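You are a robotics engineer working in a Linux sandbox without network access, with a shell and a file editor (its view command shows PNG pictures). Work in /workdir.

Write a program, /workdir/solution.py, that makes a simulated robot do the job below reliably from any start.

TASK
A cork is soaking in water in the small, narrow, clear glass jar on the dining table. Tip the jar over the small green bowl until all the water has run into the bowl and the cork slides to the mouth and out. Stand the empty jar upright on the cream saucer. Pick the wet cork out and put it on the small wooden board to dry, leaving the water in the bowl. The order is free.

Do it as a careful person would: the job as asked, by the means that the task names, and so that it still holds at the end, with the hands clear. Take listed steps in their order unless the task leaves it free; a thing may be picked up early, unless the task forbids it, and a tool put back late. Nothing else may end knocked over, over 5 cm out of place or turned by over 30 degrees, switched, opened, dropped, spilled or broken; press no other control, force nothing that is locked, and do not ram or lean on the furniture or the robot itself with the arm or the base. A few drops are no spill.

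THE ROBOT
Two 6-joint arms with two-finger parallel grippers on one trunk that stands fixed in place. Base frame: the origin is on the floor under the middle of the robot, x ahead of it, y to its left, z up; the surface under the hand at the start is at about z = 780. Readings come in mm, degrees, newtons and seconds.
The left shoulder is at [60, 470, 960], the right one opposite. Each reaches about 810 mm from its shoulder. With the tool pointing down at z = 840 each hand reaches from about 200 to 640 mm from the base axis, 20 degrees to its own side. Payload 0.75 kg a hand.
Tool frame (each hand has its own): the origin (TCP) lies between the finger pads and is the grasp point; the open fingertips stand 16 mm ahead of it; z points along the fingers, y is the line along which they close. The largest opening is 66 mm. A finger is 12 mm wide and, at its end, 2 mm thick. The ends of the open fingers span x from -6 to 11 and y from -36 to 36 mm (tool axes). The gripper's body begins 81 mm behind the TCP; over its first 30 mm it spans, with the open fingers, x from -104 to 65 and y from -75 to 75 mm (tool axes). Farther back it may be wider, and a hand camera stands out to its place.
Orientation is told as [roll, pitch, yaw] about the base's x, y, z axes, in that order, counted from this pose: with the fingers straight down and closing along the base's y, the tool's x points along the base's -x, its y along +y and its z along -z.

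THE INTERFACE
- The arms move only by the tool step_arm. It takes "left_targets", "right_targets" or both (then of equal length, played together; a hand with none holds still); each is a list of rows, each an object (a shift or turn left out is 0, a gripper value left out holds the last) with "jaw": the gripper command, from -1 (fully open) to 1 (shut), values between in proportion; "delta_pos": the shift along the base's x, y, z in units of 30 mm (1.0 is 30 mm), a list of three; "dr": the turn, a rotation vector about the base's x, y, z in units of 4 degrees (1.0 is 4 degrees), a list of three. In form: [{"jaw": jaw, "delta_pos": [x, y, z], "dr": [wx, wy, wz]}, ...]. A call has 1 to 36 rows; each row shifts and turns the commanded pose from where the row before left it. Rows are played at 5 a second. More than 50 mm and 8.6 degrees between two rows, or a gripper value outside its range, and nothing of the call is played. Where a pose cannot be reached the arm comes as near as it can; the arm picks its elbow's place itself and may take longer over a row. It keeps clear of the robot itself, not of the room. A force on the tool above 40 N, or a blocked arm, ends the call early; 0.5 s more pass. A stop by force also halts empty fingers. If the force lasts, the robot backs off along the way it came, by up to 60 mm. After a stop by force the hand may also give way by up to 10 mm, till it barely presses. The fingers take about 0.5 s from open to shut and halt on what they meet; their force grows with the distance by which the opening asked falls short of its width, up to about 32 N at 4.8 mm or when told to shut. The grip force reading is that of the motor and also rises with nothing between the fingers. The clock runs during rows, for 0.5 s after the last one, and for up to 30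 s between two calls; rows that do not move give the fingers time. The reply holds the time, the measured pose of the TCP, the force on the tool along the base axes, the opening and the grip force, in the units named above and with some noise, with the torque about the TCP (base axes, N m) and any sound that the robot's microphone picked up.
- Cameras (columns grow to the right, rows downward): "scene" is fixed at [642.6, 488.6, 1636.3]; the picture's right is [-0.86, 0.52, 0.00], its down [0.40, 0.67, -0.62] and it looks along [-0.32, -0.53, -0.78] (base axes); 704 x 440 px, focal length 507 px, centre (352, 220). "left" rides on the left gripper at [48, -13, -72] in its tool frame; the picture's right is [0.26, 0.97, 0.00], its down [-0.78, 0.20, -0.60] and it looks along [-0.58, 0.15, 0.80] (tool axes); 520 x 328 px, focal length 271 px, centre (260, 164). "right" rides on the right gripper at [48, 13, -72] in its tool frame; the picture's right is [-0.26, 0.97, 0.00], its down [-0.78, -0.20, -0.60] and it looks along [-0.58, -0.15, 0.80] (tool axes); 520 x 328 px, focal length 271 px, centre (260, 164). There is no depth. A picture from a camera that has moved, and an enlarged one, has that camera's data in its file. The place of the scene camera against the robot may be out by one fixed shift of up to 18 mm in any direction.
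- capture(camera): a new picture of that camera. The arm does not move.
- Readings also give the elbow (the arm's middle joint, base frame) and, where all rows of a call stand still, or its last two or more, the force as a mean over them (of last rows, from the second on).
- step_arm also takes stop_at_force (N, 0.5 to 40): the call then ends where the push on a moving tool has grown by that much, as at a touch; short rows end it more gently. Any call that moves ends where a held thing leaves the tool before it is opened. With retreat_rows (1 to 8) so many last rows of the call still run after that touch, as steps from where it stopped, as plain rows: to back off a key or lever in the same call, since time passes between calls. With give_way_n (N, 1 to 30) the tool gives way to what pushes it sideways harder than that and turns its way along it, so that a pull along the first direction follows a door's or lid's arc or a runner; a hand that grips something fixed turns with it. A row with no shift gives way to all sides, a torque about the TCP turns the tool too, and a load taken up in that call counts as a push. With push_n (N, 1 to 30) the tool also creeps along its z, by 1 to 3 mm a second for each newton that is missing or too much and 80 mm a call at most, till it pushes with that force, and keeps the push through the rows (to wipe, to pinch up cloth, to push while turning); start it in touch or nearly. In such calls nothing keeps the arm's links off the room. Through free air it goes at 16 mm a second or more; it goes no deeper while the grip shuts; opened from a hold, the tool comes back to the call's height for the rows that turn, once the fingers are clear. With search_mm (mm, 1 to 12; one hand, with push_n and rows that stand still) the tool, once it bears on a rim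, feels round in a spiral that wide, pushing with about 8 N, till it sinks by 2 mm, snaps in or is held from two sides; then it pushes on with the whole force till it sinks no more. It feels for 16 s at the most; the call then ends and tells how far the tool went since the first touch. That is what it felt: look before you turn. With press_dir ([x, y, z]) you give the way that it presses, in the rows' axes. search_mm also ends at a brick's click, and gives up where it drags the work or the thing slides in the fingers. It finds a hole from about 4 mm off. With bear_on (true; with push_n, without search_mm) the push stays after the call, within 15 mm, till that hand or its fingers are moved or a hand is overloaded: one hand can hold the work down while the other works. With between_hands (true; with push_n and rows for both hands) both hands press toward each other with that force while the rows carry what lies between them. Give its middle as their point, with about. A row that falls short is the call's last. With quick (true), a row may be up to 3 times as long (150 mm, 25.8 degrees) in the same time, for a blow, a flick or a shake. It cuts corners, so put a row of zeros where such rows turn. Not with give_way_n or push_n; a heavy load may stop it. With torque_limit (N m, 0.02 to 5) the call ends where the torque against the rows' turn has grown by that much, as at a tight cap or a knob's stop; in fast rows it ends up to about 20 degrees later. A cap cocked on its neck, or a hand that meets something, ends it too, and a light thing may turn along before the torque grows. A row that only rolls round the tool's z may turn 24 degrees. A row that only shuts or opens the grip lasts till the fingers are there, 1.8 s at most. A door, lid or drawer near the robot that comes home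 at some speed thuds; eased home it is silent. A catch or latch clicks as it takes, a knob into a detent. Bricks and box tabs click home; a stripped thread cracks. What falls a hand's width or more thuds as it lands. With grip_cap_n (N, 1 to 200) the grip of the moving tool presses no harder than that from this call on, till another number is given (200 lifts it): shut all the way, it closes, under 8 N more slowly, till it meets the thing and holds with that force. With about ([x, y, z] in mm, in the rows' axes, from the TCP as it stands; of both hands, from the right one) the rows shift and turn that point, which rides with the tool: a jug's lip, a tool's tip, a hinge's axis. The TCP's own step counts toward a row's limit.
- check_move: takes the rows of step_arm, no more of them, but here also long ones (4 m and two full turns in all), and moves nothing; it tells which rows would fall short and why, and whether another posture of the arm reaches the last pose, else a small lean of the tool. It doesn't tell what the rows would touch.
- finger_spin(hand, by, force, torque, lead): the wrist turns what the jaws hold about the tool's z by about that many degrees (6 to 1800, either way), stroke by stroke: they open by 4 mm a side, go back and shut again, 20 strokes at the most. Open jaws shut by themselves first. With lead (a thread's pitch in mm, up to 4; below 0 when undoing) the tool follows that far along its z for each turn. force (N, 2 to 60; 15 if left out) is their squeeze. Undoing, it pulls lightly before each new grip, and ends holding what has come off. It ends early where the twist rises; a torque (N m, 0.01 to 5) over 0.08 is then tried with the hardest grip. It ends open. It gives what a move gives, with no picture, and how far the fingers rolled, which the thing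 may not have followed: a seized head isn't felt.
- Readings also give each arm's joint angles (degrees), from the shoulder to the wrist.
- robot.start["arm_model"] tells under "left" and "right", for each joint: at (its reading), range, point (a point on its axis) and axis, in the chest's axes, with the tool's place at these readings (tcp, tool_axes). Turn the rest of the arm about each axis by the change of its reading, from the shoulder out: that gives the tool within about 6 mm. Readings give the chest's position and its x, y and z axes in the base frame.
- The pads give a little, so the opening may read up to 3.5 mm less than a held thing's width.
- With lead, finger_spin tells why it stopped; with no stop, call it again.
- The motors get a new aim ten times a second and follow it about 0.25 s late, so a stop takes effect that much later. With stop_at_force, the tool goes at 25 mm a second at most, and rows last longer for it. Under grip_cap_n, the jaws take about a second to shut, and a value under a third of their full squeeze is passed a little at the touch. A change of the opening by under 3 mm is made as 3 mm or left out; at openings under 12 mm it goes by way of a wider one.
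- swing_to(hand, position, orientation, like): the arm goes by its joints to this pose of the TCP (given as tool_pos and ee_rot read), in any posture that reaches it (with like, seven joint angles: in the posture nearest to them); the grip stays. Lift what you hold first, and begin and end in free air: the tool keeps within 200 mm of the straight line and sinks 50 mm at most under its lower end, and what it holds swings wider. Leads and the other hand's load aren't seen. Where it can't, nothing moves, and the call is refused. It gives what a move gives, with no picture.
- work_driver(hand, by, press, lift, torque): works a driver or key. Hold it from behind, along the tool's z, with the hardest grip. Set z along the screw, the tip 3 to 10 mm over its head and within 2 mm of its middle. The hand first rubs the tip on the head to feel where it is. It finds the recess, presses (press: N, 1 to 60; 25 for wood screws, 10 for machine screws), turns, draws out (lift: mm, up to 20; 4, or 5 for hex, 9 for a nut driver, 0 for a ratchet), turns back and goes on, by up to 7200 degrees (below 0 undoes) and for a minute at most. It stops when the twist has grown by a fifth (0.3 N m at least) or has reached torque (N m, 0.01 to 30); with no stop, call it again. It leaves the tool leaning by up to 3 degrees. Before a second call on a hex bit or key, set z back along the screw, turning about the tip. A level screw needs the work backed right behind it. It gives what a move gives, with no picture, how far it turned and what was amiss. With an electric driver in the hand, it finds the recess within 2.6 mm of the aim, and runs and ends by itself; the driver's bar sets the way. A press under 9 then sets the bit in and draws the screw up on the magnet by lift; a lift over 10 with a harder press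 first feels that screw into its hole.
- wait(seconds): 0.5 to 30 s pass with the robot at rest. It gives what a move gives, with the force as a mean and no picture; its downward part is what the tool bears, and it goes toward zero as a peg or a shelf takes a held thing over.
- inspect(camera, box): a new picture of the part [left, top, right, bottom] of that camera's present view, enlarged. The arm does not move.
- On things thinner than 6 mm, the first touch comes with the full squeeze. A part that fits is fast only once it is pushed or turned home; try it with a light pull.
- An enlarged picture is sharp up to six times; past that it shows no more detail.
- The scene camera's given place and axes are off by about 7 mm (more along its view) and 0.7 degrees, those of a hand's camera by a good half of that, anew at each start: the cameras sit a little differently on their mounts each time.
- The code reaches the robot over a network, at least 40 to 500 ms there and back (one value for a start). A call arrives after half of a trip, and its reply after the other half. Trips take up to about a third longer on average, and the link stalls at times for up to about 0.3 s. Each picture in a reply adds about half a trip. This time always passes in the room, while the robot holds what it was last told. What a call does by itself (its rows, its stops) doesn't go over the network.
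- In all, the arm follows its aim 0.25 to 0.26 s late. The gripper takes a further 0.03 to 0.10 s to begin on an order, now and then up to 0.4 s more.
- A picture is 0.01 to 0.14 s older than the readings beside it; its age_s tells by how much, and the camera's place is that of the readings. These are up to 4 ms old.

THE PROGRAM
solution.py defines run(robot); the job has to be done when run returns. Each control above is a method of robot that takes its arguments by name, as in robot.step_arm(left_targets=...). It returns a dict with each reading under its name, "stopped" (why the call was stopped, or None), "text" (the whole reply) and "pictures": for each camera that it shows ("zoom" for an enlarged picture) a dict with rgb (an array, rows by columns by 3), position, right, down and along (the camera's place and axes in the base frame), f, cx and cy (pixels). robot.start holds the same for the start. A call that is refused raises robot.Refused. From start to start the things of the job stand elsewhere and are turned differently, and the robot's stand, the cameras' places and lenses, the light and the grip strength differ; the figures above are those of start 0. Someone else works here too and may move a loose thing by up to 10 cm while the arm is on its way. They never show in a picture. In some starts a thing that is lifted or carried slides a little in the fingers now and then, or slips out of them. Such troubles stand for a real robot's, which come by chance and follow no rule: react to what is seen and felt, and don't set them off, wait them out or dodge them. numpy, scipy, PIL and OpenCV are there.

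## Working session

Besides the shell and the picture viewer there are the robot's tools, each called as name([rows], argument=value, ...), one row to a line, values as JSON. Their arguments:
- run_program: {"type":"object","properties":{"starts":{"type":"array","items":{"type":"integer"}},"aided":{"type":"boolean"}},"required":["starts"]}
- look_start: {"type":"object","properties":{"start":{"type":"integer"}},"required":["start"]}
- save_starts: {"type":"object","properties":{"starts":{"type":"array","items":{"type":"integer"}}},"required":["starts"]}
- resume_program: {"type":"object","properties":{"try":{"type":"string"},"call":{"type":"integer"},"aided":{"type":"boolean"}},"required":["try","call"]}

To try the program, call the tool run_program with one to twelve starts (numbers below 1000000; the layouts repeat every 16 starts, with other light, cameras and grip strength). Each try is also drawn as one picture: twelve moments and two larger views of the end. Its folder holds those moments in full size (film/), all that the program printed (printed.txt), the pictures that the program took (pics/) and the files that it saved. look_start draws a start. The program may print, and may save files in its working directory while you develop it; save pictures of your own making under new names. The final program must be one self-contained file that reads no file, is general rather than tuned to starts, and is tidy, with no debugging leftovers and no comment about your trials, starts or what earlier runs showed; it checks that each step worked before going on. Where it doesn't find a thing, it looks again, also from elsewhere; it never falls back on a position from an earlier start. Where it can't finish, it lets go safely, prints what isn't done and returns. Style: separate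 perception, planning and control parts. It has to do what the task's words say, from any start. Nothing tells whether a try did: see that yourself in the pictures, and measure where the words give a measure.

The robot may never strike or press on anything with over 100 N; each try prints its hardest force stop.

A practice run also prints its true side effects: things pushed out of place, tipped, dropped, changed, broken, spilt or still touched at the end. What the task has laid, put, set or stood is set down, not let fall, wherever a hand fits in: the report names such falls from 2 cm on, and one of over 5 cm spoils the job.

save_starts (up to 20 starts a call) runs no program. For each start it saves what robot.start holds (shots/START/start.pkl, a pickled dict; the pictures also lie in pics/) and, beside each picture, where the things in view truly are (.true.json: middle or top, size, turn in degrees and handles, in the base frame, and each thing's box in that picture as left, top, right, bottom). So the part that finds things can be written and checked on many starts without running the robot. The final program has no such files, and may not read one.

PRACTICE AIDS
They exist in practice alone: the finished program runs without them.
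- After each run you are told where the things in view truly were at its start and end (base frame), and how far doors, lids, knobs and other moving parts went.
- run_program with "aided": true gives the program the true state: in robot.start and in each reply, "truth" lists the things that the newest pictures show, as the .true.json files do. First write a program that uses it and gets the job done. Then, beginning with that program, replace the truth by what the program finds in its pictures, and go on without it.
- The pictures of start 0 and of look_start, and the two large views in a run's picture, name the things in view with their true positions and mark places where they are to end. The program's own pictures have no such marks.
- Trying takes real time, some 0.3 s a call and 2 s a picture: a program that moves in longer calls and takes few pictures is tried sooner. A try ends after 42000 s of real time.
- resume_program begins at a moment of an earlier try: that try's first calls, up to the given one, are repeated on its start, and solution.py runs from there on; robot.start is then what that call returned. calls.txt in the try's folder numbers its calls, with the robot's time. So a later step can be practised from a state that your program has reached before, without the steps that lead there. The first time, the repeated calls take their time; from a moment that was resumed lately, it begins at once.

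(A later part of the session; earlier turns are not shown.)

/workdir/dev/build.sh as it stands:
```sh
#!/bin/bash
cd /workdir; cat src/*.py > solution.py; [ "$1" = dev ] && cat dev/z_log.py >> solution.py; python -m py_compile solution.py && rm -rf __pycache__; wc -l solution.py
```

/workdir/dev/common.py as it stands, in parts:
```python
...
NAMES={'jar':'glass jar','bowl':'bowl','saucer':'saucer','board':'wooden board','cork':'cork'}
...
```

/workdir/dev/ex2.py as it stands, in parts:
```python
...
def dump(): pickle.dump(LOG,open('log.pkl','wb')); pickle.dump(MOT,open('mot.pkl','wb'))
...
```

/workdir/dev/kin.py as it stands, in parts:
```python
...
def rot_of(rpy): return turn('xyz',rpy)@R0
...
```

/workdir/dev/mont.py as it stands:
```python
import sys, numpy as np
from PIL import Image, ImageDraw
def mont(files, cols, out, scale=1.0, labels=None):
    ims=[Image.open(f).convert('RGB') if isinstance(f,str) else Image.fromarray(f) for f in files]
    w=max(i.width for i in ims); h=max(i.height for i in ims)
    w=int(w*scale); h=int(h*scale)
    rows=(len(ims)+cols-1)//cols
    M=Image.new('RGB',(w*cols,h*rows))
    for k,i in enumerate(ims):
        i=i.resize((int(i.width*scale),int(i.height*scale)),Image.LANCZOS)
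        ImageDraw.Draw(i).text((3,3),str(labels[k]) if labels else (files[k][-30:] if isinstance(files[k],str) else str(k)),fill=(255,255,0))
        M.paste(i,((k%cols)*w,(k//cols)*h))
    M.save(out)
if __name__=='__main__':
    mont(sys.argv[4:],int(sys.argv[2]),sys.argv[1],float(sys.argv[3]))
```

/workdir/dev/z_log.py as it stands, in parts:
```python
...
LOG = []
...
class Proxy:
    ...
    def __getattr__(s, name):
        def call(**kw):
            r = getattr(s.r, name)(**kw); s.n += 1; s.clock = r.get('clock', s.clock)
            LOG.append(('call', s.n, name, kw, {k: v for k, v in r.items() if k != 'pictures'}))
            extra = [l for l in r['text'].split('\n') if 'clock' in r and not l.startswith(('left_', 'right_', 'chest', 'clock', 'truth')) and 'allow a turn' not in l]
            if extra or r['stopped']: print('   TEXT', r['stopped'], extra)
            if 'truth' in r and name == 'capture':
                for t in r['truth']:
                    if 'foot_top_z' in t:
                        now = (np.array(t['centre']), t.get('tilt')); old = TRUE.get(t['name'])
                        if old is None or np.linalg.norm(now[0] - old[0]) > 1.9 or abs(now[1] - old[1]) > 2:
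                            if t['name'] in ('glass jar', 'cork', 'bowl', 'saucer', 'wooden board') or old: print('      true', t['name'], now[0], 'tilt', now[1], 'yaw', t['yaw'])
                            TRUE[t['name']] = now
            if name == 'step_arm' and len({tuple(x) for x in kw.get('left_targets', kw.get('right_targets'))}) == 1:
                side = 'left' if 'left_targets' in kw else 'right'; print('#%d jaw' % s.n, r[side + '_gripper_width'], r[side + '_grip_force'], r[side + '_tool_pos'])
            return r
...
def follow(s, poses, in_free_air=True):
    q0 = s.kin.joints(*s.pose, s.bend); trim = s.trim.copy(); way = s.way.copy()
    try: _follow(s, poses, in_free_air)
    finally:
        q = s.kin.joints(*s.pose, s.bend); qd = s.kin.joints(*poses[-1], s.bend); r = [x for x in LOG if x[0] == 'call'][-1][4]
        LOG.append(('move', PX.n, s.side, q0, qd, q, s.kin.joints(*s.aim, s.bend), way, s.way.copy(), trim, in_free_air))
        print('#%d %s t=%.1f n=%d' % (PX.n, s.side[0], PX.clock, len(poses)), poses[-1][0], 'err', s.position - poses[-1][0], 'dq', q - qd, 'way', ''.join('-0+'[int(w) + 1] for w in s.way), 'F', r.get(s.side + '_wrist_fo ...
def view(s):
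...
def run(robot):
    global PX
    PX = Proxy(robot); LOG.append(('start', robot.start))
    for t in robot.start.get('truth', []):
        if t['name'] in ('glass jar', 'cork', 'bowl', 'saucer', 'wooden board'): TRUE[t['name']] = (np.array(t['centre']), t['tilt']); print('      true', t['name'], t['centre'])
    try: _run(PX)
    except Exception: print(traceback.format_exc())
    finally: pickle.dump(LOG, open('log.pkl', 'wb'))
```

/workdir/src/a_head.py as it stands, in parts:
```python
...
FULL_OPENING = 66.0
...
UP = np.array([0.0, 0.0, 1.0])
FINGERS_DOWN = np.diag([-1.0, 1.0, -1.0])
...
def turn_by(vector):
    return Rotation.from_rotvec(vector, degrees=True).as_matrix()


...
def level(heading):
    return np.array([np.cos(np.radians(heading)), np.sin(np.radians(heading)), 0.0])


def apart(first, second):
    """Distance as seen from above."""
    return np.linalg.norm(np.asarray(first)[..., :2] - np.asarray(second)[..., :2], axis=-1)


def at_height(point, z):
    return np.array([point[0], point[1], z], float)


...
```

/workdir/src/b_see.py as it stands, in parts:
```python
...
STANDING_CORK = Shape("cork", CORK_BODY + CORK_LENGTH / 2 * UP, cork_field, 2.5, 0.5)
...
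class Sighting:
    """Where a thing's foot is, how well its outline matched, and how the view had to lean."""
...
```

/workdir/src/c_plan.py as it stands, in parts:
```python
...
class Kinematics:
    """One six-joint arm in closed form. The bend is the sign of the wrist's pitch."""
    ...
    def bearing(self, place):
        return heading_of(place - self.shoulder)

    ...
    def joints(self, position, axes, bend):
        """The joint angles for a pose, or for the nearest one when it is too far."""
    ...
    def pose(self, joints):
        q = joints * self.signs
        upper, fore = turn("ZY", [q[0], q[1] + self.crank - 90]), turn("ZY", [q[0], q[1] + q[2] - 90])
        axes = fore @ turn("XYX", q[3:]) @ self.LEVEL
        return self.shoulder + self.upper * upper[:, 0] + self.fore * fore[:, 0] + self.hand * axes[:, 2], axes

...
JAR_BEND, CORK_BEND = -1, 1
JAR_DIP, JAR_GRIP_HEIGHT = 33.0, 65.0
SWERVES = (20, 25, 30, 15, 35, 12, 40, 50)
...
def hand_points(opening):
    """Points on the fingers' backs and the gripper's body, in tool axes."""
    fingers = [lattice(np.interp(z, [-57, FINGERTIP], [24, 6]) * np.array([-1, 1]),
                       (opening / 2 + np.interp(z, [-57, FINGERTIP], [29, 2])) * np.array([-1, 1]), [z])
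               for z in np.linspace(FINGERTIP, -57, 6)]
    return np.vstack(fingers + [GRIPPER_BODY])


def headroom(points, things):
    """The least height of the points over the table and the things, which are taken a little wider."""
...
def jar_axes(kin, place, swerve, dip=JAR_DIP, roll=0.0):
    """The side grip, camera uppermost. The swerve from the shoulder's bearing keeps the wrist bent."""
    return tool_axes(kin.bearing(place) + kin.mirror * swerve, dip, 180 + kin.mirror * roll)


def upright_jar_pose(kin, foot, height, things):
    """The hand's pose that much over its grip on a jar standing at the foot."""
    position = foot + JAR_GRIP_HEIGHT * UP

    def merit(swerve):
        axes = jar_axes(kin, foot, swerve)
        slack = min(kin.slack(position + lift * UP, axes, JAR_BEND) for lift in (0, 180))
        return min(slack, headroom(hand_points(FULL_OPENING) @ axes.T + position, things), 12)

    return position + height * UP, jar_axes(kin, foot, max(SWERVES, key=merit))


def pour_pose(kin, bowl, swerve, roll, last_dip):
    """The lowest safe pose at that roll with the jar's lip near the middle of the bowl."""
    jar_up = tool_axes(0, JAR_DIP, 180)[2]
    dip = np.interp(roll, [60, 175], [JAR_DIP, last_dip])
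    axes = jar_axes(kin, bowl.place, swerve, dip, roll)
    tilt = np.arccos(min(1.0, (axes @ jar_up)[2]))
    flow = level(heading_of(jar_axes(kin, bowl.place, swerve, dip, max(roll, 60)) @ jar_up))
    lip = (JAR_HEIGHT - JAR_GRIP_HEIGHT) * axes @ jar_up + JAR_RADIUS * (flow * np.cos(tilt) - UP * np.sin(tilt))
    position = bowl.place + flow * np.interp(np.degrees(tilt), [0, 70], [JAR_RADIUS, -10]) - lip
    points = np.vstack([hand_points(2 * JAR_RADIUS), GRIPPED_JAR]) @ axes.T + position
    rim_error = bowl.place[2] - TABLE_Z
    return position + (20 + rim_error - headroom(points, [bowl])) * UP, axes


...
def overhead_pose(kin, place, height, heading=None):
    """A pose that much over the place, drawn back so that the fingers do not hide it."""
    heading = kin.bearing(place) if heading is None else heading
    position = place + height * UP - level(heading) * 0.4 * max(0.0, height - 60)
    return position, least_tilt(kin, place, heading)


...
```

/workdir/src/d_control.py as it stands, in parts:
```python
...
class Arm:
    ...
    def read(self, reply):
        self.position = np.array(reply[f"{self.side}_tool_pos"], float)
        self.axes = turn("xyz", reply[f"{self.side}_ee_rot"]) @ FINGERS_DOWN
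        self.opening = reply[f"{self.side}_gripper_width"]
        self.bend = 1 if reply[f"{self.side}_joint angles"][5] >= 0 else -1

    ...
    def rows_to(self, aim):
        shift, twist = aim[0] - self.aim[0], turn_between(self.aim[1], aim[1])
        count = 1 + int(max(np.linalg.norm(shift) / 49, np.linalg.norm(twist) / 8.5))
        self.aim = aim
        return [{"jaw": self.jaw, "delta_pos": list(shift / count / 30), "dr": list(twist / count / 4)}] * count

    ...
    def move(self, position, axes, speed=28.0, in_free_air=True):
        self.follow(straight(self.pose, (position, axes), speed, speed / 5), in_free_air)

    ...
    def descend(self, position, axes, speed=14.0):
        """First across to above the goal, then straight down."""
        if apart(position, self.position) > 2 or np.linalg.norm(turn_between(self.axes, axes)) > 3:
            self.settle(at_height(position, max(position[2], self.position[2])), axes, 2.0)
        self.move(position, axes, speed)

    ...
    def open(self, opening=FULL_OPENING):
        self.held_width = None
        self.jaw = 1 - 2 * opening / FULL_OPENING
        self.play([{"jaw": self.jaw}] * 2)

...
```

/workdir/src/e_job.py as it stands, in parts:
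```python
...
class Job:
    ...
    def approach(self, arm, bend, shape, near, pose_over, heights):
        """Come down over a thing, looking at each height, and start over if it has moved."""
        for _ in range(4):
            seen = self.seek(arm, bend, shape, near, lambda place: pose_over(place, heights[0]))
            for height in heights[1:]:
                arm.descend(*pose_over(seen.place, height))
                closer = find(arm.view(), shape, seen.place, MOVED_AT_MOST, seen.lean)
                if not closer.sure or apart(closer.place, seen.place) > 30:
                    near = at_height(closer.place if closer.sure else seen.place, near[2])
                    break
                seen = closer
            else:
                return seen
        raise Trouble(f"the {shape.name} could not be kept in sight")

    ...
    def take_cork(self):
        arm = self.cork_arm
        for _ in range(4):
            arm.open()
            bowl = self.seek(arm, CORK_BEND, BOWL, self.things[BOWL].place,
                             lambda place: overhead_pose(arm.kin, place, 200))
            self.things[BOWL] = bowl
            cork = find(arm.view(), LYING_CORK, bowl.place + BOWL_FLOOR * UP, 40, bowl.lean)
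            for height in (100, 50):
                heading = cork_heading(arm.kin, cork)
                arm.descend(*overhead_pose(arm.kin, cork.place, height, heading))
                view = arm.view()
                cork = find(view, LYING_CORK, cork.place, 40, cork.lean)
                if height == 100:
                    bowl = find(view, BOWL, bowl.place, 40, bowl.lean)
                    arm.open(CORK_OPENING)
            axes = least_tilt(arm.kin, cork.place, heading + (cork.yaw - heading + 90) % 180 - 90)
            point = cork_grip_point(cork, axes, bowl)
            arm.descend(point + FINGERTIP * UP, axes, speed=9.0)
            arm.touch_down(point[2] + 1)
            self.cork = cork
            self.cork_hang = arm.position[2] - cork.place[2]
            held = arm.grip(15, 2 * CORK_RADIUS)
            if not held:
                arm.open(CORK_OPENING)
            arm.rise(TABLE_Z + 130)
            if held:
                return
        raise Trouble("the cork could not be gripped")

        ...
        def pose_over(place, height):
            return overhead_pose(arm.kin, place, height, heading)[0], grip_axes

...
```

```bash
cd /workdir && cat > dev/mock.py <<'EOF'
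"""kinematic mock: friction joints, perception replaced by truth"""
from common import *
import S as M
class Mock:
    class Refused(Exception): pass
    def __init__(s,n):
        s.start=pickle.load(open(f'/workdir/shots/{n}/start.pkl','rb')); TT=json.load(open(f'/workdir/shots/{n}/pics/000_scene.true.json'))['things']
        T={t['name']:at_height(t['centre'],781) for t in TT}; s.T={k:T[v] for k,v in NAMES.items() if v in T}; s.T['cork']=s.T['bowl']+[8,5,5]; s.yaw=37.*n
        s.k={a:Kinematics(s.start,a) for a in('left','right')}; s.aim={a:(np.array(s.start[a+'_tool_pos']),gt.rot_of(s.start[a+'_ee_rot'])) for a in s.k}
        s.q={a:s.k[a].joints(*s.aim[a],1) for a in s.k}; s.w={a:65.9 for a in s.k}; s.clock=0; s.calls=0; s.pics=0; s.floor={'left':-1e9,'right':-1e9}; s.poured=0; s.shares=[.5,0.]
    def reply(s):
        r={'stopped':None,'text':'','clock':s.clock}
        for a in s.k:
            p,R=s.k[a].pose(s.q[a]); fl=s.floor_at(a,p); p[2]=max(p[2],fl)
            r[a+'_tool_pos']=p; r[a+'_ee_rot']=Rotation.from_matrix(R@FINGERS_DOWN).as_euler('xyz',degrees=True); r[a+'_gripper_width']=s.w[a]; r[a+'_joint angles']=np.insert(s.q[a],2,0); r[a+'_grip_force']=0; r[a+'_wrist_force']=np.zeros(3)
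        return r
    def floor_at(s,a,p):
        if a=='left': return (851 if apart(p,s.T['saucer'])<40 else 846) if s.w[a]<50 else 0
        return 820 if apart(p,s.T['board'])<70 else 803
    def step_arm(s,left_targets=None,right_targets=None,**k):
        a='left' if left_targets else 'right'; rows=left_targets or right_targets; assert 1<=len(rows)<=36; json.dumps(rows); s.calls+=1
        for r in rows:
            d=np.array(r.get('delta_pos',[0,0,0]))*30.; w=np.array(r.get('dr',[0,0,0]))*4.; assert np.linalg.norm(d)<=50 and np.linalg.norm(w)<=8.6 and -1<=r['jaw']<=1
            s.aim[a]=(s.aim[a][0]+d,turn_by(w)@s.aim[a][1]); qc=s.k[a].joints(*s.aim[a],np.sign(s.q[a][4]))+[0,1.3,.4,0,0,0]; h=np.array([.4,1.1,.6,.4,.4,.4]); s.q[a]=np.clip(s.q[a],qc-h,qc+h)
            s.w[a]=(1-r['jaw'])*33 if r['jaw']<1 else 47 if a=='left' else 21; s.clock+=.2
        s.clock+=.7; return s.reply()
    def swing_to(s,hand,position,orientation,like):
        json.dumps([position,orientation,like]); s.aim[hand]=(np.array(position),gt.rot_of(orientation)); s.q[hand]=s.k[hand].joints(*s.aim[hand],np.sign(like[5]))+[0,1,0,0,0,0]; s.clock+=3.4; s.calls+=1; return s.reply()
    def wait(s,seconds): s.clock+=seconds; return s.reply()
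    def capture(s,camera): s.pics+=1; s.clock+=.15; return {'pictures':{camera:s.start['pictures'][camera]},'text':'','stopped':None}
def fake(view,shape,near,radius,lean=(0,0),**k):
    p=R.T[shape.name]
    if shape.name=='cork' and apart(near,R.T['board'])<80: p=R.T['board']+20*UP
    if shape.name=='jar' and apart(near,R.T['saucer'])<20: p=R.T['saucer']+5*UP
    return Sighting(shape,p+np.random.randn(3)*1,R.yaw,.9 if apart(p,near)<=radius and shape is not STANDING_CORK else .1,np.zeros(2))
M.find=fake; M.cork_share=lambda v,p:R.shares.pop(0) if R.shares else 0.
if len(sys.argv)>1:
    exec(open('/workdir/dev/z_log.py').read().replace("pickle.dump(LOG, open('log.pkl', 'wb'))","pass"),M.__dict__)
for n in ([int(sys.argv[1])] if len(sys.argv)>1 else range(16)):
    R=Mock(n); M.run(R); print(n,'clock %.0f calls %d pics %d'%(R.clock,R.calls,R.pics))
EOF
cd dev && python mock.py && python mock.py 8
```

```text
0 clock 119 calls 66 pics 17
1 clock 113 calls 62 pics 17
2 clock 116 calls 63 pics 17
3 clock 116 calls 62 pics 17
4 clock 117 calls 63 pics 17
5 clock 114 calls 62 pics 17
6 clock 113 calls 62 pics 17
7 clock 115 calls 63 pics 17
the left arm cannot reach that far
8 clock 24 calls 13 pics 5
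9 clock 121 calls 66 pics 17
10 clock 113 calls 61 pics 17
11 clock 119 calls 68 pics 17
the left arm cannot reach that far
12 clock 23 calls 13 pics 5
13 clock 118 calls 64 pics 17
14 clock 114 calls 62 pics 17
15 clock 120 calls 69 pics 17
#0   find bowl 0.90 [556.9 -91.6 780.7] yaw 296 lean [0. 0.] moved [106.9 -91.6  -0.3] 0.00s
#0   find saucer 0.90 [470.3 229.7 782. ] yaw 296 lean [0. 0.] moved [ 20.3 229.7   1. ] 0.00s
#0   find board 0.90 [ 469.5 -281.2  781.3] yaw 296 lean [0. 0.] moved [  19.5 -281.2    0.3] 0.00s
   TEXT None ['']
#1 r t=2.7 n=9 [ 359.1 -330.3 1061. ] err [  0.9   0.6 -10.2] dq [ 0.1  1.5  0.3 -0.1  0.1  0. ] way --++-- F [0. 0. 0.] w 66.0
   TEXT None ['']
      mount left [ 4.2 -1.6 -4.9] 0.71
#3   find jar 0.90 [469.9  70.1 783.1] yaw 296 lean [0. 0.] moved [-43.6   1.    2.1] 0.00s
   TEXT None ['']
#4 l t=7.6 n=2 [ 469.9   70.1 1015.5] err [-1.8 -3.   6. ] dq [ 0.3 -0.4 -0.2 -0.3  0.2 -0.4] way +-+-++ F [0. 0. 0.] w 66.0
   TEXT None ['']
#5 l t=8.7 n=1 [ 469.9   70.1 1015.5] err [-1.  -1.   4.3] dq [ 0.1 -0.4  0.  -0.1  0.2  0. ] way -+++-+ F [0. 0. 0.] w 66.0
   TEXT None ['']
#6 l t=9.7 n=1 [ 469.9   70.1 1015.5] err [-0.  0. -0.] dq [ 0.  0.  0.  0. -0. -0.] way -+++-+ F [0. 0. 0.] w 66.0
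   TEXT None ['']
#7 l t=11.6 n=5 [469.9  70.1 948.1] err [ 0.3  0.7 -0.1] dq [-0.   0.  -0.   0.1 -0.2 -0. ] way -++-++ F [0. 0. 0.] w 66.0
#8   find jar 0.90 [469.7  69.6 780.3] yaw 296 lean [0. 0.] moved [-0.2 -0.5 -2.8] 0.00s
   TEXT None ['']
#9 l t=13.5 n=4 [469.7  69.6 900.3] err [ 0.1 -0.  -0.2] dq [-0.  -0.   0.  -0.   0.1  0. ] way -++--+ F [0. 0. 0.] w 66.0
#10   find jar 0.90 [470.   67.8 781. ] yaw 296 lean [0. 0.] moved [ 0.3 -1.9  0.7] 0.00s
   TEXT None ['']
#11 l t=15.9 n=7 [470.   67.8 846. ] err [-0.1  0.6 -0.6] dq [-0.1 -0.   0.1  0.   0.1 -0. ] way +++--+ F [0. 0. 0.] w 66.0
   TEXT None ['']
#12 jaw 47 0 [469.9  68.4 846. ]
   TEXT None ['']
#13 l t=19.5 n=7 [469.9  68.4 956. ] err [-0.3  0.4 -4.7] dq [ 0.   0.4  0.1 -0.1 -0.   0.1] way +--+-- F [0. 0. 0.] w 47
#14   find bowl 0.90 [556.2 -91.  782.1] yaw 296 lean [0. 0.] moved [106.2 -91.    1.1] 0.00s
   TEXT None ['']
#15 l t=20.8 n=1 [469.6  68.8 965.7] err [-0.  0.  0.] dq [-0. -0.  0.  0.  0. -0.] way +--+-- F [0. 0. 0.] w 47
   TEXT None ['']
#16 l t=22.9 n=6 [ 584.7   -6.  1015.7] err [-1.1 -0.6  4.9] dq [ 0.1 -0.4 -0.   0.   0.  -0. ] way -+-+-- F [0. 0. 0.] w 47
#17   find bowl 0.90 [556.6 -89.6 782.1] yaw 296 lean [0. 0.] moved [-28.1 -83.6   1.5] 0.00s
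#17 l t=22.9 n=4 [ 556.6  -89.6 1020.6] err [27. 83.  0.] dq [ -3.6 -18.1  34.9 -18.1  11.2  23.6] way -+-+-- F None w 47
the left arm cannot reach that far
8 clock 23 calls 12 pics 5
```

```bash
cd /workdir && python - <<'EOF'
p='src/c_plan.py'; s=open(p).read()
old=s[s.index('def upright_jar_pose'):s.index('def pour_pose')]
new='''def drawn_in(kin, position, axes, bend):
    """The pose, brought as much nearer to the shoulder as it takes to reach it with ease."""
    for back in range(0, 130, 10):
        nearer = position - back * level(kin.bearing(position))
        if kin.slack(nearer, axes, bend) > 8:
            return nearer, axes
    return position, axes


def upright_jar_pose(kin, foot, height, things):
    """The hand's pose that much over its grip on a jar standing at the foot."""
    position = foot + JAR_GRIP_HEIGHT * UP

    def merit(swerve):
        axes = jar_axes(kin, foot, swerve)
        slack = min(kin.slack(position + lift * UP, axes, JAR_BEND) for lift in (0, 100))
        return min(slack, headroom(hand_points(FULL_OPENING) @ axes.T + position, things), 12)

    axes = jar_axes(kin, foot, max(SWERVES, key=merit))
    return drawn_in(kin, position + height * UP, axes, JAR_BEND) if height > 60 else (position + height * UP, axes)


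'''
s=s.replace(old,new)
open(p,'w').write(s)
p='src/e_job.py'; s=open(p).read()
s=s.replace("arm.descend(*pose_over(seen.place, height))","arm.move(*pose_over(seen.place, height))")
s=s.replace("arm.descend(*overhead_pose(arm.kin, cork.place, height, heading))","arm.move(*overhead_pose(arm.kin, cork.place, height, heading))")
open(p,'w').write(s)
p='dev/z_log.py'; s=open(p).read()
s=s.replace("if 'clock' in r and not","if l and 'clock' in r and not")
open(p,'w').write(s)
EOF
cd dev && python mock.py && python mock.py 8 && ./build.sh dev
```

```text
0 clock 107 calls 59 pics 17
1 clock 105 calls 58 pics 17
2 clock 104 calls 57 pics 17
3 clock 105 calls 57 pics 17
4 clock 107 calls 59 pics 17
5 clock 103 calls 56 pics 17
6 clock 101 calls 55 pics 17
7 clock 103 calls 56 pics 17
8 clock 108 calls 58 pics 17
9 clock 107 calls 58 pics 17
10 clock 102 calls 55 pics 17
11 clock 103 calls 56 pics 17
12 clock 103 calls 56 pics 17
13 clock 106 calls 57 pics 17
14 clock 104 calls 57 pics 17
15 clock 102 calls 56 pics 17
#0   find bowl 0.90 [555.1 -90.2 780.9] yaw 296 lean [0. 0.] moved [105.1 -90.2  -0.1] 0.00s
#0   find saucer 0.90 [468.5 228.9 781.6] yaw 296 lean [0. 0.] moved [ 18.5 228.9   0.6] 0.00s
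#0   find board 0.90 [ 470.  -280.   781.4] yaw 296 lean [0. 0.] moved [  20.  -280.     0.4] 0.00s
#1 r t=2.7 n=9 [ 359.1 -330.3 1061. ] err [  0.9   0.6 -10.2] dq [ 0.1  1.5  0.3 -0.1  0.1  0. ] way --++-- F [0. 0. 0.] w 66.0
      mount left [ 4.2 -1.6 -4.9] 0.71
#3   find jar 0.90 [469.8  70.6 781.4] yaw 296 lean [0. 0.] moved [-42.    1.2   0.4] 0.00s
#4 l t=7.8 n=3 [469.8  70.6 946.4] err [-1.6 -3.7  9.3] dq [ 0.3 -0.8 -0.2 -0.3  0.2 -0.4] way +++-++ F [0. 0. 0.] w 66.0
#5   find jar 0.90 [469.3  67.2 781.6] yaw 296 lean [0. 0.] moved [-0.4 -3.3  0.3] 0.00s
#6 l t=9.2 n=2 [469.3  67.2 901.6] err [-0.9 -1.   0.1] dq [ 0.1 -0.  -0.   0.   0.2 -0. ] way +++--+ F [0. 0. 0.] w 66.0
#7   find jar 0.90 [470.1  70.6 780. ] yaw 296 lean [0. 0.] moved [ 0.8  3.3 -1.7] 0.00s
#8 l t=10.4 n=1 [470.1  70.6 901.8] err [-0.4 -0.  -2.3] dq [ 0.   0.2  0.  -0.  -0.   0. ] way --+--+ F [0. 0. 0.] w 66.0
#9 l t=11.5 n=1 [470.1  70.6 901.8] err [-0.1  0.1 -1.7] dq [ 0.   0.2  0.  -0.  -0.   0. ] way --+--+ F [0. 0. 0.] w 66.0
#10 l t=13.8 n=7 [470.1  70.6 845. ] err [ 0.5 -0.6  3.9] dq [-0.  -0.4  0.   0.   0.  -0. ] way -++--+ F [0. 0. 0.] w 66.0
#11 jaw 47 0 [470.6  70.  848.9]
#12 l t=17.2 n=6 [470.6  70.  956. ] err [-0.5  0.7 -5.2] dq [ 0.   0.4  0.2 -0.1  0.   0.1] way ---+-- F [0. 0. 0.] w 47
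#13 l t=18.3 n=1 [470.1  70.7 965.9] err [0. 0. 0.] dq [-0. -0. -0.  0. -0. -0.] way ---+-- F [0. 0. 0.] w 47
#14 l t=20.4 n=6 [ 535.2  -67.7 1015.9] err [0.7 1.2 5. ] dq [-0.1 -0.4 -0.   0.   0.  -0. ] way ++-+-- F [0. 0. 0.] w 47
#15   find bowl 0.90 [557.  -89.7 781.4] yaw 296 lean [0. 0.] moved [1.9 0.5 0.5] 0.00s
#16 l t=22.1 n=3 [550.3 -82.2 946.4] err [-1.1 -0.4 -0.5] dq [ 0.1 -0.   0.   0.1 -0.2 -0.1] way -+--++ F [0. 0. 0.] w 47
#17   find bowl 0.90 [552.7 -92.2 781.4] yaw 296 lean [0. 0.] moved [-4.2 -2.6 -0. ] 0.00s
#18   cork share 0.500
#19 l t=23.7 n=2 [552.7 -92.2 926.4] err [ 0.4 -0.3  1.7] dq [-0.   0.  -0.2 -0.1  0.   0.1] way -++++- F [0. 0. 0.] w 47
#20 l t=29.0 n=22 [592.  -79.4 895.7] err [ 0.8  1.  -1.5] dq [-0.1  0.1  0.   0.1  0.   0. ] way +-+-+- F [0. 0. 0.] w 47
#21 l t=34.7 n=24 [562.7 -98.2 916.3] err [-0.5 -0.3 -3.2] dq [ 0.   0.2  0.  -0.   0.2  0. ] way +-+--- F [0. 0. 0.] w 47
#22 l t=41.6 n=26 [552.7 -92.2 936.4] err [-0.2  0.3  2.5] dq [ 0.  -0.3  0.2  0.   0.  -0.1] way ++---+ F [0. 0. 0.] w 47
#23   cork share 0.000
#24 l t=43.1 n=2 [552.5 -92.  966.6] err [ 0.2  0.1 -5.1] dq [ 0.   0.4 -0.  -0.1  0.   0.1] way +--+-- F [0. 0. 0.] w 47
#25 l t=46.6 n=13 [ 468.5  228.9 1016.6] err [ 0.2 -1.3  1.4] dq [ 0.1  0.  -0.2  0.1 -0.  -0.1] way --+--+ F [0. 0. 0.] w 47
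#26   find saucer 0.90 [471.  232.3 780.4] yaw 296 lean [0. 0.] moved [ 2.6  3.3 -1.2] 0.00s
#27 l t=48.4 n=4 [471.  232.3 930.4] err [ 0.1 -0.1  3.2] dq [-0.  -0.4  0.   0.  -0.  -0. ] way -++--+ F [0. 0. 0.] w 47
#28   find saucer 0.90 [468.8 231.3 782.8] yaw 296 lean [0. 0.] moved [-2.2 -0.9  2.4] 0.00s
#29 l t=49.7 n=1 [468.8 231.3 933.6] err [ 0.5  1.  -1.9] dq [-0.1  0.3  0.  -0.1 -0.1  0.1] way +-++-- F [0. 0. 0.] w 47
#30 l t=50.8 n=1 [468.8 231.3 933.6] err [ 0.1  0.3 -0.9] dq [ 0.   0.1 -0.   0.  -0.1 -0. ] way +-++-- F [0. 0. 0.] w 47
#31 l t=53.3 n=8 [468.8 231.3 866.8] err [ 0.1 -0.6  2.7] dq [ 0.  -0.4 -0.   0.1  0.2 -0.1] way +++--+ F [0. 0. 0.] w 47
#32 l t=54.4 n=1 [468.8 231.3 862.8] err [-0. -0.  0.] dq [ 0. -0. -0.  0.  0. -0.] way +++--+ F [0. 0. 0.] w 47
#33 l t=55.5 n=1 [468.8 231.3 858.8] err [-0. -0. -0.] dq [ 0.  0.  0. -0. -0.  0.] way +++--+ F [0. 0. 0.] w 47
#34 l t=56.6 n=1 [468.8 231.3 854.8] err [-0. -0.  0.] dq [ 0.  0. -0.  0. -0. -0.] way +++--+ F [0. 0. 0.] w 47
#35 l t=57.7 n=1 [468.8 231.3 850.8] err [-0.  -0.   0.2] dq [ 0. -0.  0.  0.  0. -0.] way +++--+ F [0. 0. 0.] w 47
#36 l t=58.8 n=1 [468.8 231.3 846.8] err [-0.   0.   4.2] dq [ 0.  -0.8  0.   0.9  0.5 -1.1] way +++--+ F [0. 0. 0.] w 47
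#37 jaw 66.0 0 [468.8 231.4 846.8]
#38 l t=61.8 n=5 [431.6 238.1 886.3] err [ 0.   0.6 -2.4] dq [-0.   0.4  0.  -0.1 -0.2  0.1] way +-+++- F [0. 0. 0.] w 66.0
#39 l t=63.7 n=5 [431.7 238.7 971. ] err [-0.7  0.7 -1.3] dq [ 0.   0.   0.2 -0.   0.   0. ] way +--++- F [0. 0. 0.] w 66.0
#40   find jar 0.90 [468.8 232.1 787.5] yaw 296 lean [0. 0.] moved [-0.   0.8 -0.3] 0.00s
#41 l t=65.3 n=3 [ 430.9  239.3 1021. ] err [-0.1 -0.6  0. ] dq [ 0.  -0.   0.   0.   0.2  0. ] way +--+-- F [0. 0. 0.] w 66.0
#42 jaw 66.0 0 [ 360.  -329.8 1050.8]
#43 r t=69.3 n=10 [ 508.3 -126.3  981.4] err [-0.3 -1.   2.7] dq [-0.1 -0.4  0.2  0.1 -0.  -0. ] way ++---- F [0. 0. 0.] w 66.0
      mount right [-3.8  1.1  9.3] 0.64
#44   find bowl 0.90 [555.9 -89.5 781.5] yaw 296 lean [0. 0.] moved [3.2 2.7 0.1] 0.00s
#45   find cork 0.90 [563.3 -84.5 786.7] yaw 296 lean [0. 0.] moved [7.4 5.  0.2] 0.00s
#46 r t=73.5 n=15 [570.3 -98.8 886.7] err [-0.5  0.6 -0. ] dq [ 0.1  0.   0.  -0.1  0.   0. ] way -+-+-- F [0. 0. 0.] w 66.0
#47   find cork 0.90 [563.5 -84.1 784.9] yaw 296 lean [0. 0.] moved [ 0.2  0.3 -1.8] 0.00s
#47   find bowl 0.90 [556.4 -91.4 781.9] yaw 296 lean [0. 0.] moved [ 0.4 -1.9  0.4] 0.00s
#48 jaw 38.0 0 [569.8 -98.2 886.7]
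#49 r t=76.1 n=2 [563.5 -84.1 834.9] err [ 1.2 -0.1  1.2] dq [-0.1  0.  -0.2  0.1  0.  -0.1] way +++--+ F [0. 0. 0.] w 38.0
#50   find cork 0.90 [563.  -85.9 787.1] yaw 296 lean [0. 0.] moved [-0.4 -1.8  2.2] 0.00s
#51 r t=77.3 n=1 [560.8 -87.7 836.1] err [-0.8 -0.5 -4.4] dq [ 0.   0.4  0.   0.  -0.   0. ] way +-+--+ F [0. 0. 0.] w 38.0
#52 r t=78.4 n=1 [560.8 -87.7 836.1] err [-0.1  0.1 -0. ] dq [ 0.  0.  0.  0. -0.  0.] way +-+--+ F [0. 0. 0.] w 38.0
#53 r t=79.9 n=3 [560.8 -87.7 814.6] err [0.7 0.7 4.4] dq [ 0.  -0.4 -0.  -0.   0.   0. ] way +++--+ F [0. 0. 0.] w 38.0
#54 r t=81.0 n=1 [560.8 -87.7 810.6] err [-0.1  0.1 -0. ] dq [ 0. -0.  0. -0. -0.  0.] way +++--+ F [0. 0. 0.] w 38.0
#55 r t=82.1 n=1 [560.8 -87.7 806.6] err [-0.1  0.1 -0. ] dq [ 0.  0. -0. -0.  0.  0.] way +++--+ F [0. 0. 0.] w 38.0
#56 r t=83.2 n=1 [560.8 -87.7 802.6] err [-0.1  0.1  0.4] dq [ 0.  -0.  -0.  -0.   0.1  0. ] way +++--+ F [0. 0. 0.] w 38.0
#57 r t=84.3 n=1 [560.8 -87.7 799.6] err [-0.1  0.1  3.4] dq [ 0.  -0.3 -0.1 -0.   0.4  0. ] way +++--+ F [0. 0. 0.] w 38.0
#58 jaw 21 0 [560.7 -87.6 803. ]
#59 r t=87.7 n=6 [560.7 -87.6 911. ] err [-0.3 -0.2 -5.4] dq [ 0.   0.4  0.2  0.  -0.2 -0. ] way +---++ F [0. 0. 0.] w 21
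#60 r t=89.2 n=3 [560.4 -87.8 951.4] err [0.  0.  4.4] dq [ 0.  -0.4  0.   0.  -0.  -0. ] way ++--++ F [0. 0. 0.] w 21
#61 r t=92.1 n=10 [ 498.6 -337.3 1001.4] err [ 1.   0.5 -2. ] dq [ 0.1  0.4 -0.2 -0.1  0.   0.1] way --+++- F [0. 0. 0.] w 21
#62   find board 0.90 [ 470.8 -280.3  782.2] yaw 296 lean [0. 0.] moved [ 0.8 -0.3  0.8] 0.00s
#63 r t=93.8 n=3 [ 485.1 -308.9  922.2] err [-0.2 -0.6  3. ] dq [-0.1 -0.4  0.   0.1  0.2 -0.1] way ++++-+ F [0. 0. 0.] w 21
#64   find board 0.90 [ 470.7 -279.6  781.7] yaw 296 lean [0. 0.] moved [-0.1  0.7 -0.4] 0.00s
#65 r t=95.2 n=2 [ 470.7 -279.6  925.2] err [-0.2 -0.  -3. ] dq [ 0.   0.4  0.   0.  -0.  -0. ] way +-+--+ F [0. 0. 0.] w 21
#66 r t=96.3 n=1 [ 470.7 -279.6  925.2] err [-0.  -0.  -0.2] dq [ 0.  0.  0. -0. -0.  0.] way +-+--+ F [0. 0. 0.] w 21
#67 r t=98.6 n=7 [ 470.7 -279.6  835.7] err [0.8 0.2 3.1] dq [ 0.  -0.4 -0.  -0.1  0.   0.1] way ++++-- F [0. 0. 0.] w 21
#68 r t=99.7 n=1 [ 470.7 -279.6  831.7] err [-0. -0. -0.] dq [ 0. -0.  0.  0.  0.  0.] way ++++-- F [0. 0. 0.] w 21
#69 r t=100.8 n=1 [ 470.7 -279.6  827.7] err [-0. -0.  0.] dq [ 0. -0.  0. -0.  0.  0.] way ++++-- F [0. 0. 0.] w 21
#70 r t=101.9 n=1 [ 470.7 -279.6  823.7] err [-0. -0. -0.] dq [ 0.  0.  0. -0. -0. -0.] way ++++-- F [0. 0. 0.] w 21
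#71 r t=103.0 n=1 [ 470.7 -279.6  819.7] err [-0.  -0.   0.3] dq [ 0.  -0.  -0.  -0.   0.1  0. ] way ++++-- F [0. 0. 0.] w 21
#72 r t=104.1 n=1 [ 470.7 -279.6  815.7] err [-0.   0.   4.3] dq [ 0.  -0.6 -0.1 -0.2  0.7  0.2] way ++++-- F [0. 0. 0.] w 21
#73 jaw 38.0 0 [ 470.7 -279.6  820. ]
#74 r t=106.7 n=3 [ 470.7 -279.6  871. ] err [-1.2 -0.3 -4. ] dq [-0.   0.4  0.2  0.1 -0.2 -0.1] way +---++ F [0. 0. 0.] w 38.0
#75 jaw 66.0 0 [ 469.5 -279.9  867. ]
#76 r t=109.3 n=3 [ 483.2 -304.6  931.7] err [-0.2  0.5 -0. ] dq [ 0.1  0.   0.  -0.1 -0.   0.1] way ---++- F [0. 0. 0.] w 66.0
#77   find cork 0.90 [ 470.1 -279.8  801.1] yaw 296 lean [0. 0.] moved [-0.6 -0.2 -0.7] 0.00s
8 clock 109 calls 60 pics 17
955 solution.py
```

run_program(starts=[1,8,13], aided=true)

```text
start 1: the program ran to its end; ended at 159 s after 113 calls; force stops 0; side effects: none; picture: runs/004_start1/film.png
truly, at the start (base frame, mm): glass jar middle [420.0, 120.0, 828.0], turned -90.0 degrees; bowl middle [418.0, -43.0, 812.0], turned -122.0 degrees; saucer middle [420.0, 280.0, 789.0], turned -90.0 degrees; wooden board middle [420.0, -230.0, 791.0], turned -90.0 degrees
truly, at the end (base frame, mm): glass jar middle [419.0, 279.0, 833.0], turned -74.0 degrees; bowl middle [436.0, -38.0, 811.0], turned -122.0 degrees; saucer middle [421.0, 280.0, 789.0], turned -90.0 degrees; cork middle [414.0, -225.0, 821.0], turned -74.0 degrees; wooden board middle [419.0, -231.0, 791.0], turned -89.0 degrees; terracotta bowl middle [754.0, 26.0, 836.0], turned -90.0 degrees; stale round loaf middle [753.0, 26.0, 814.0], turned -90.0 degrees; bread loaf middle [766.0, 28.0, 872.0]; table cloth middle [746.0, 31.0, 770.0], its own corners [[214.0, 118.0, 596.0], [683.0,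 -459.0, 557.0], [1331.0, -61.0, 645.0], [805.0, 563.0, 601.0]], 87% lying open
 F [-5.4, -5.0, -4.4] w 38.0
#94 jaw 21.6 14.4 [428.5, -31.4, 806.3]
#95 r t=138.4 n=6 [428.5 -31.4 911. ] err [ 1.3 -1.3 -4.3] dq [-0.1  1.  -1.  -0.1  0.9  0.3] way ---+++ F [-3.0, -2.8, -7.5] w 21.6
#96 r t=139.8 n=3 [429.8 -32.7 950.9] err [ 0.2 -0.2  2.6] dq [-0.  -1.2  1.8  0.1 -1.4 -0.4] way -+-+++ F [-16.3, -20.3, -6.4] w 21.6
#97 r t=142.0 n=7 [ 372.6 -184.9 1000.9] err [4.7 6.6 7.2] dq [ 0.2  1.1 -2.9  0.   1.4 -0.2] way --++-- F [13.8, 12.9, 4.5] w 21.6
      true cork [ 378. -176. 1008.] tilt 179 yaw -74.0
#98   find board 0.53 [ 418.4 -219.4  778.6] yaw -1 lean [ 0.2 -0.4] moved [14.8 21.5 -2.4] 0.18s
#99 r t=143.9 n=4 [ 402.9 -191.4  918.6] err [3.4 0.3 6.5] dq [-0.3 -0.4 -0.6  0.2  0.2 -0.3] way -+++-- F [2.2, 2.4, 6.0] w 21.6
      true cork [ 407. -189.  925.] tilt 179 yaw -74.0
#100   find board 0.43 [ 414.8 -227.   783.1] yaw 88 lean [-0.1 -0.1] moved [-3.6 -7.6  4.5] 0.12s
#101 r t=145.3 n=2 [ 414.8 -227.   925.1] err [ 0.1  1.6 -1.6] dq [ 0.2  0.3 -0.2 -0.  -0.1  0.3] way --++-- F [15.8, 11.3, -0.4] w 21.6
#102 r t=146.3 n=1 [ 414.8 -227.   925.1] err [ 0.3  0.4 -0.8] dq [ 0.   0.1 -0.  -0.  -0.1  0.1] way --++-- F [14.7, 11.1, -0.1] w 21.6
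#103 r t=148.5 n=7 [ 414.8 -227.   831.6] err [-0.9 -2.2  2.2] dq [-0.2 -0.7  0.8 -0.  -0.5 -0. ] way -+++-- F [2.4, 1.7, 5.7] w 21.6
#104 r t=149.5 n=1 [ 414.8 -227.   827.6] err [-1.5  2.5 -0.4] dq [ 0.4  0.1 -0.1  0.   0.1 -0. ] way ++-+-- F [-11.9, -8.7, 2.6] w 21.6
#105 r t=150.4 n=1 [ 414.8 -227.   823.6] err [-0.8 -0.1 -1.3] dq [ 0.1  0.2 -0.1 -0.1  0.3  0.1] way -+++-- F [3.7, 2.7, 5.8] w 21.6
#106 r t=151.4 n=1 [ 414.8 -227.   819.6] err [-0.6 -0.   0.7] dq [ 0.1 -0.  -0.1 -0.1  0.3  0.2] way -+++-- F [3.1, 3.7, 10.2] w 21.6
#107 r t=152.4 n=1 [ 414.8 -227.   815.6] err [-0.2 -0.2  2.7] dq [-0.  -0.4 -0.  -0.   0.4  0.1] way -+++-- F [3.5, 2.8, 15.1] w 21.6
#108 r t=153.4 n=1 [ 414.8 -227.   811.6] err [ 0.2 -0.   6.2] dq [ 0.  -0.8  0.  -0.   0.5  0.1] way -+++-- F [3.7, 2.7, 16.8] w 21.6
#109 jaw 37.6 0.1 [416.8, -225.8, 818.6]
#110 r t=156.0 n=3 [ 416.8 -225.8  871. ] err [-0.6 -1.  -1.6] dq [-0.   0.3 -0.2 -0.1  0.5 -0. ] way ---++- F [-1.2, -1.3, -9.6] w 37.6
#111 jaw 65.6 0.0 [416.3, -226.2, 870.7]
#112 r t=158.6 n=3 [ 401.3 -202.5  933.1] err [-1.6  3.8  1.5] dq [ 0.6  0.1 -0.4 -0.2  0.3  0.5] way +--+++ F [2.1, 1.5, -7.6] w 65.6
      true cork [ 414. -225.  821.] tilt 180 yaw -74.0
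#113   find cork 0.40 [ 453.9 -279.1  804.6] yaw -0 lean [ 0.3 -0.6] moved [ 39.1 -52.1   1.5] 0.35s

start 8: the program ran to its end; ended at 53 s after 26 calls; force stops 1, the hardest at 47 N; side effects: glass jar is still touched; picture: runs/004_start8/film.png
truly, at the start (base frame, mm): glass jar middle [470.0, 70.0, 828.0], turned -90.0 degrees; bowl middle [555.0, -90.0, 812.0], turned -13.0 degrees; saucer middle [470.0, 230.0, 789.0], turned -90.0 degrees; wooden board middle [470.0, -280.0, 791.0], turned -90.0 degrees
truly, at the end (base frame, mm): glass jar middle [547.0, -94.0, 917.0], turned -102.0 degrees; bowl middle [555.0, -90.0, 811.0], turned -13.0 degrees; saucer middle [470.0, 230.0, 789.0], turned -90.0 degrees; cork middle [555.0, -91.0, 798.0], turned 58.0 degrees; wooden board middle [470.0, -280.0, 791.0], turned -90.0 degrees; terracotta bowl middle [804.0, -24.0, 836.0], turned -90.0 degrees; bread loaf middle [817.0, -21.0, 872.0]; stale round loaf middle [804.0, -24.0, 814.0], turned -90.0 degrees; table cloth middle [796.0, -19.0, 770.0], its own corners [[264.0, 68.0, 596.0], [733.0, -509.0, 557.0], [1381.0, -111.0, 645.0], [855.0, 513.0, 601.0]], 87% lying open
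471.9, 73.4, 854.7]
#13 l t=24.6 n=6 [471.9  73.4 956. ] err [ 1.5  0.9 -7.4] dq [-0.2  0.8 -0.1 -0.1 -0.1  0.1] way ---+-- F [2.2, -1.5, -7.7] w 47.1
#14 l t=25.7 n=1 [473.4  74.3 966.1] err [ 0.3  0.2 -0.9] dq [ 0.   0.1  0.1 -0.7 -0.1  0.9] way ---+-- F [2.0, -1.5, -10.1] w 47.1
#15 l t=28.1 n=7 [ 538.1  -72.8 1016.1] err [-5.4 -3.9  4.4] dq [ 0.5 -0.2 -0.6  0.7 -0.6 -0.7] way ++-+-- F [-18.5, 25.0, -6.2] w 47.1
      true glass jar [533. -76. 996.] tilt 1 yaw -99.0
      true cork [532. -76. 978.] tilt 38 yaw -83.0
#16   find bowl 0.64 [ 548.  -101.5  787.1] yaw 128 lean [-2.4  0. ] moved [-16.6   1.3   5.9] 0.11s
#17 l t=30.0 n=3 [535.  -86.3 952.1] err [ 0.4 -0.2  1.5] dq [ 0.  -0.3  0.7 -1.2  0.7  1.2] way ++--++ F [-10.3, 16.5, 1.8] w 47.1
      true glass jar [536. -86. 928.] tilt 1 yaw -95.0
      true cork [536. -86. 911.] tilt 39 yaw -79.0
#18   find bowl 0.80 [ 549.5 -105.7  790.4] yaw 130 lean [-5.6  0.1] moved [ 1.5 -4.2  3.3] 0.11s
#19   cork share 0.299
#20 l t=32.1 n=2 [ 549.5 -105.7  935.4] err [ 3.6  3.5 -1.8] dq [-0.4  0.4 -0.7  0.7 -0.7 -0.9] way -+-+-- F [-19.4, 26.3, -1.1] w 47.1
#21 l t=37.4 n=22 [589.  -93.4 904.7] err [-4.5 -2.8 -7.6] dq [ 0.3  0.2  0.8 -0.5  0.6  0.1] way +-+-+- F [5.3, -7.7, -6.6] w 47.1
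#22 l t=43.1 n=24 [ 559.4 -111.8  925.3] err [-1.9 -1.4 -8.7] dq [ 0.2  0.8 -0.1 -0.2 -0.   0.7] way +-+--+ F [16.5, -16.3, -14.1] w 47.1
#23 l t=50.2 n=26 [ 549.5 -105.7  945.4] err [0.5 0.4 6.6] dq [-0.1 -0.1 -0.9  0.9 -0.8 -1.2] way ++---+ F [-11.2, 19.0, -2.8] w 47.1
      true glass jar [ 550. -104.  928.] tilt 1 yaw -103.0
      true cork [555. -91. 798.] tilt 90 yaw 58.0
#24   cork share 0.035
#25 l t=51.7 n=1 [ 550.  -105.3  966.2] err [-0.2  0.2  8.5] dq [ 0.1 -0.6 -0.2 -0.3 -0.2  0.4] way ++-+-- F [-14.5, 21.9, -1.6] w 47.1
   TEXT stopped in row 3 (left hand): the force on the tool passed its limit at 47 N (the readings are from after the stop); the commanded pose is now the measured one ['stops so far: 1, the hardest at 47 N', 'stopped in row 3 (left hand): the force on the tool passed its limit at 47 N (the readings are from after the stop); the commanded pose is now the measured one']
#26 l t=53.0 n=13 [ 476.5  220.6 1016.2] err [  70.3 -315.8  -75.5] dq [ 11.9  57.8 -82.4  46.3  -9.6 -56.5] way 000000 F [-14.0, 20.2, -3.8] w 47.1
the left arm was stopped: stopped in row 3 (left hand): the force on the tool passed its limit at 47 N (the readings are from after the stop); the commanded pose is now the measured one

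start 13: the program ran to its end; ended at 125 s after 78 calls; force stops 0; side effects: none; picture: runs/004_start13/film.png
truly, at the start (base frame, mm): glass jar middle [470.0, 20.0, 828.0], turned -90.0 degrees; bowl middle [367.0, -140.0, 812.0], turned 160.0 degrees; saucer middle [470.0, 180.0, 789.0], turned -90.0 degrees; cork middle [470.0, 20.0, 809.0], turned -95.0 degrees; wooden board middle [470.0, -330.0, 791.0], turned -90.0 degrees
truly, at the end (base frame, mm): glass jar middle [471.0, 186.0, 833.0], turned -77.0 degrees; bowl middle [370.0, -141.0, 811.0], turned 160.0 degrees; saucer middle [470.0, 180.0, 789.0], turned -90.0 degrees; cork middle [471.0, -335.0, 813.0], turned 117.0 degrees; wooden board middle [469.0, -330.0, 791.0], turned -90.0 degrees
 0.9  0.9] way ---+++ F [4.9, 4.4, -4.5] w 20.8
#60 r t=100.9 n=3 [ 381.4 -135.   950.9] err [ 0.6  1.2 -1. ] dq [-0.   0.1  0.1  0.2 -0.4 -0.1] way ---+++ F [0.1, 1.8, -8.6] w 20.8
#61 r t=103.5 n=8 [ 401.7 -332.8 1000.9] err [ 0.5 -0.3  4.2] dq [ 0.   0.1 -0.9 -0.2  1.1 -0.8] way --+-+- F [12.4, 6.5, -0.8] w 20.8
      true bowl [ 370. -141.  812.] tilt 0 yaw 160.0
      true cork [ 402. -334. 1001.] tilt 89 yaw 117.0
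#62   find board 0.79 [ 469.3 -334.1  780.9] yaw 88 lean [-0.5 -0.3] moved [  9.7 -28.6  -0. ] 0.19s
#63 r t=105.8 n=4 [ 440.3 -347.7  920.9] err [-1.5  0.  -1.3] dq [-0.  -0.2  0.6  0.2 -0.4 -0.1] way -+++-- F [0.8, 1.5, 6.3] w 20.8
      true cork [ 438. -348.  915.] tilt 90 yaw 117.0
#64   find board 0.64 [ 469.8 -332.5  781.4] yaw 88 lean [-0.6 -0.5] moved [0.6 1.5 0.6] 0.19s
#65 r t=107.7 n=2 [ 469.8 -332.5  919.6] err [0.8 1.2 0.2] dq [ 0.1  0.  -0.   0.  -0.3  0.1] way ++--++ F [-14.6, -5.8, -2.0] w 20.8
#66 r t=109.8 n=6 [ 469.8 -332.5  842. ] err [-2.4 -3.3 -0.3] dq [-0.2 -0.4  0.8 -0.4 -0.2 -0.4] way -++--- F [3.1, 1.6, 5.7] w 20.8
#67 r t=111.0 n=1 [ 469.8 -332.5  838. ] err [0.2 5.9 0.7] dq [ 0.4  0.2 -0.5  0.9  0.2  0.3] way ++-+-+ F [-12.5, -5.1, 2.7] w 20.8
#68 r t=112.2 n=1 [ 469.8 -332.5  834. ] err [-0.6  1.2 -0.3] dq [ 0.1  0.   0.   0.2 -0.  -0. ] way -++--- F [2.0, 1.2, 5.9] w 20.8
#69 r t=113.3 n=1 [ 469.8 -332.5  830. ] err [-0.6  1.1 -0.8] dq [ 0.1  0.1 -0.   0.2  0.  -0. ] way -++--- F [0.8, 0.9, 5.6] w 20.8
#70 r t=114.4 n=1 [ 469.8 -332.5  826. ] err [-0.5  0.9  0.1] dq [ 0.1  0.  -0.1  0.2  0.2 -0.1] way -++--- F [1.6, 0.9, 5.7] w 20.8
#71 r t=115.6 n=1 [ 469.8 -332.5  822. ] err [ 0.2  0.8 -0.1] dq [ 0.   0.1 -0.1  0.2  0.1 -0.1] way -++--- F [2.5, 2.3, 5.5] w 20.8
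#72 r t=116.7 n=1 [ 469.8 -332.5  818. ] err [0.6 0.6 0.6] dq [ 0.   0.1 -0.2  0.1  0.2  0.1] way -++--+ F [2.5, 0.9, 6.2] w 20.8
#73 r t=117.9 n=1 [ 469.8 -332.5  814. ] err [0.8 0.4 3.2] dq [ 0.  -0.3 -0.2  0.   0.3 -0. ] way -++--- F [-5.8, -0.7, 9.4] w 20.8
#74 jaw 37.8 0.0 [470.5, -332.2, 817.5]
#75 r t=121.6 n=3 [ 470.5 -332.2  871. ] err [2.7 0.7 0.7] dq [-0.   0.5 -1.  -0.   0.7  0.6] way ----++ F [-0.6, -0.2, -8.5] w 37.8
#76 jaw 66.0 0.1 [473.6, -331.4, 872.3]
#77 r t=124.5 n=3 [ 444.5 -344.5  931.4] err [-1.3 -1.1  0.5] dq [-0.1 -0.2  0.2  0.1  0.1 -0.5] way --+-+- F [13.6, 5.7, -3.6] w 66.0
      true cork [ 471. -335.  813.] tilt 90 yaw 117.0
#78   find cork 0.35 [ 518.6 -290.   804. ] yaw 89 lean [-0.6 -0.2] moved [48.8 42.5  2.6] 0.40s
```

```bash
ls /workdir/runs
```

```text
002_start13
003_start0
004_start1
004_start13
004_start8
```

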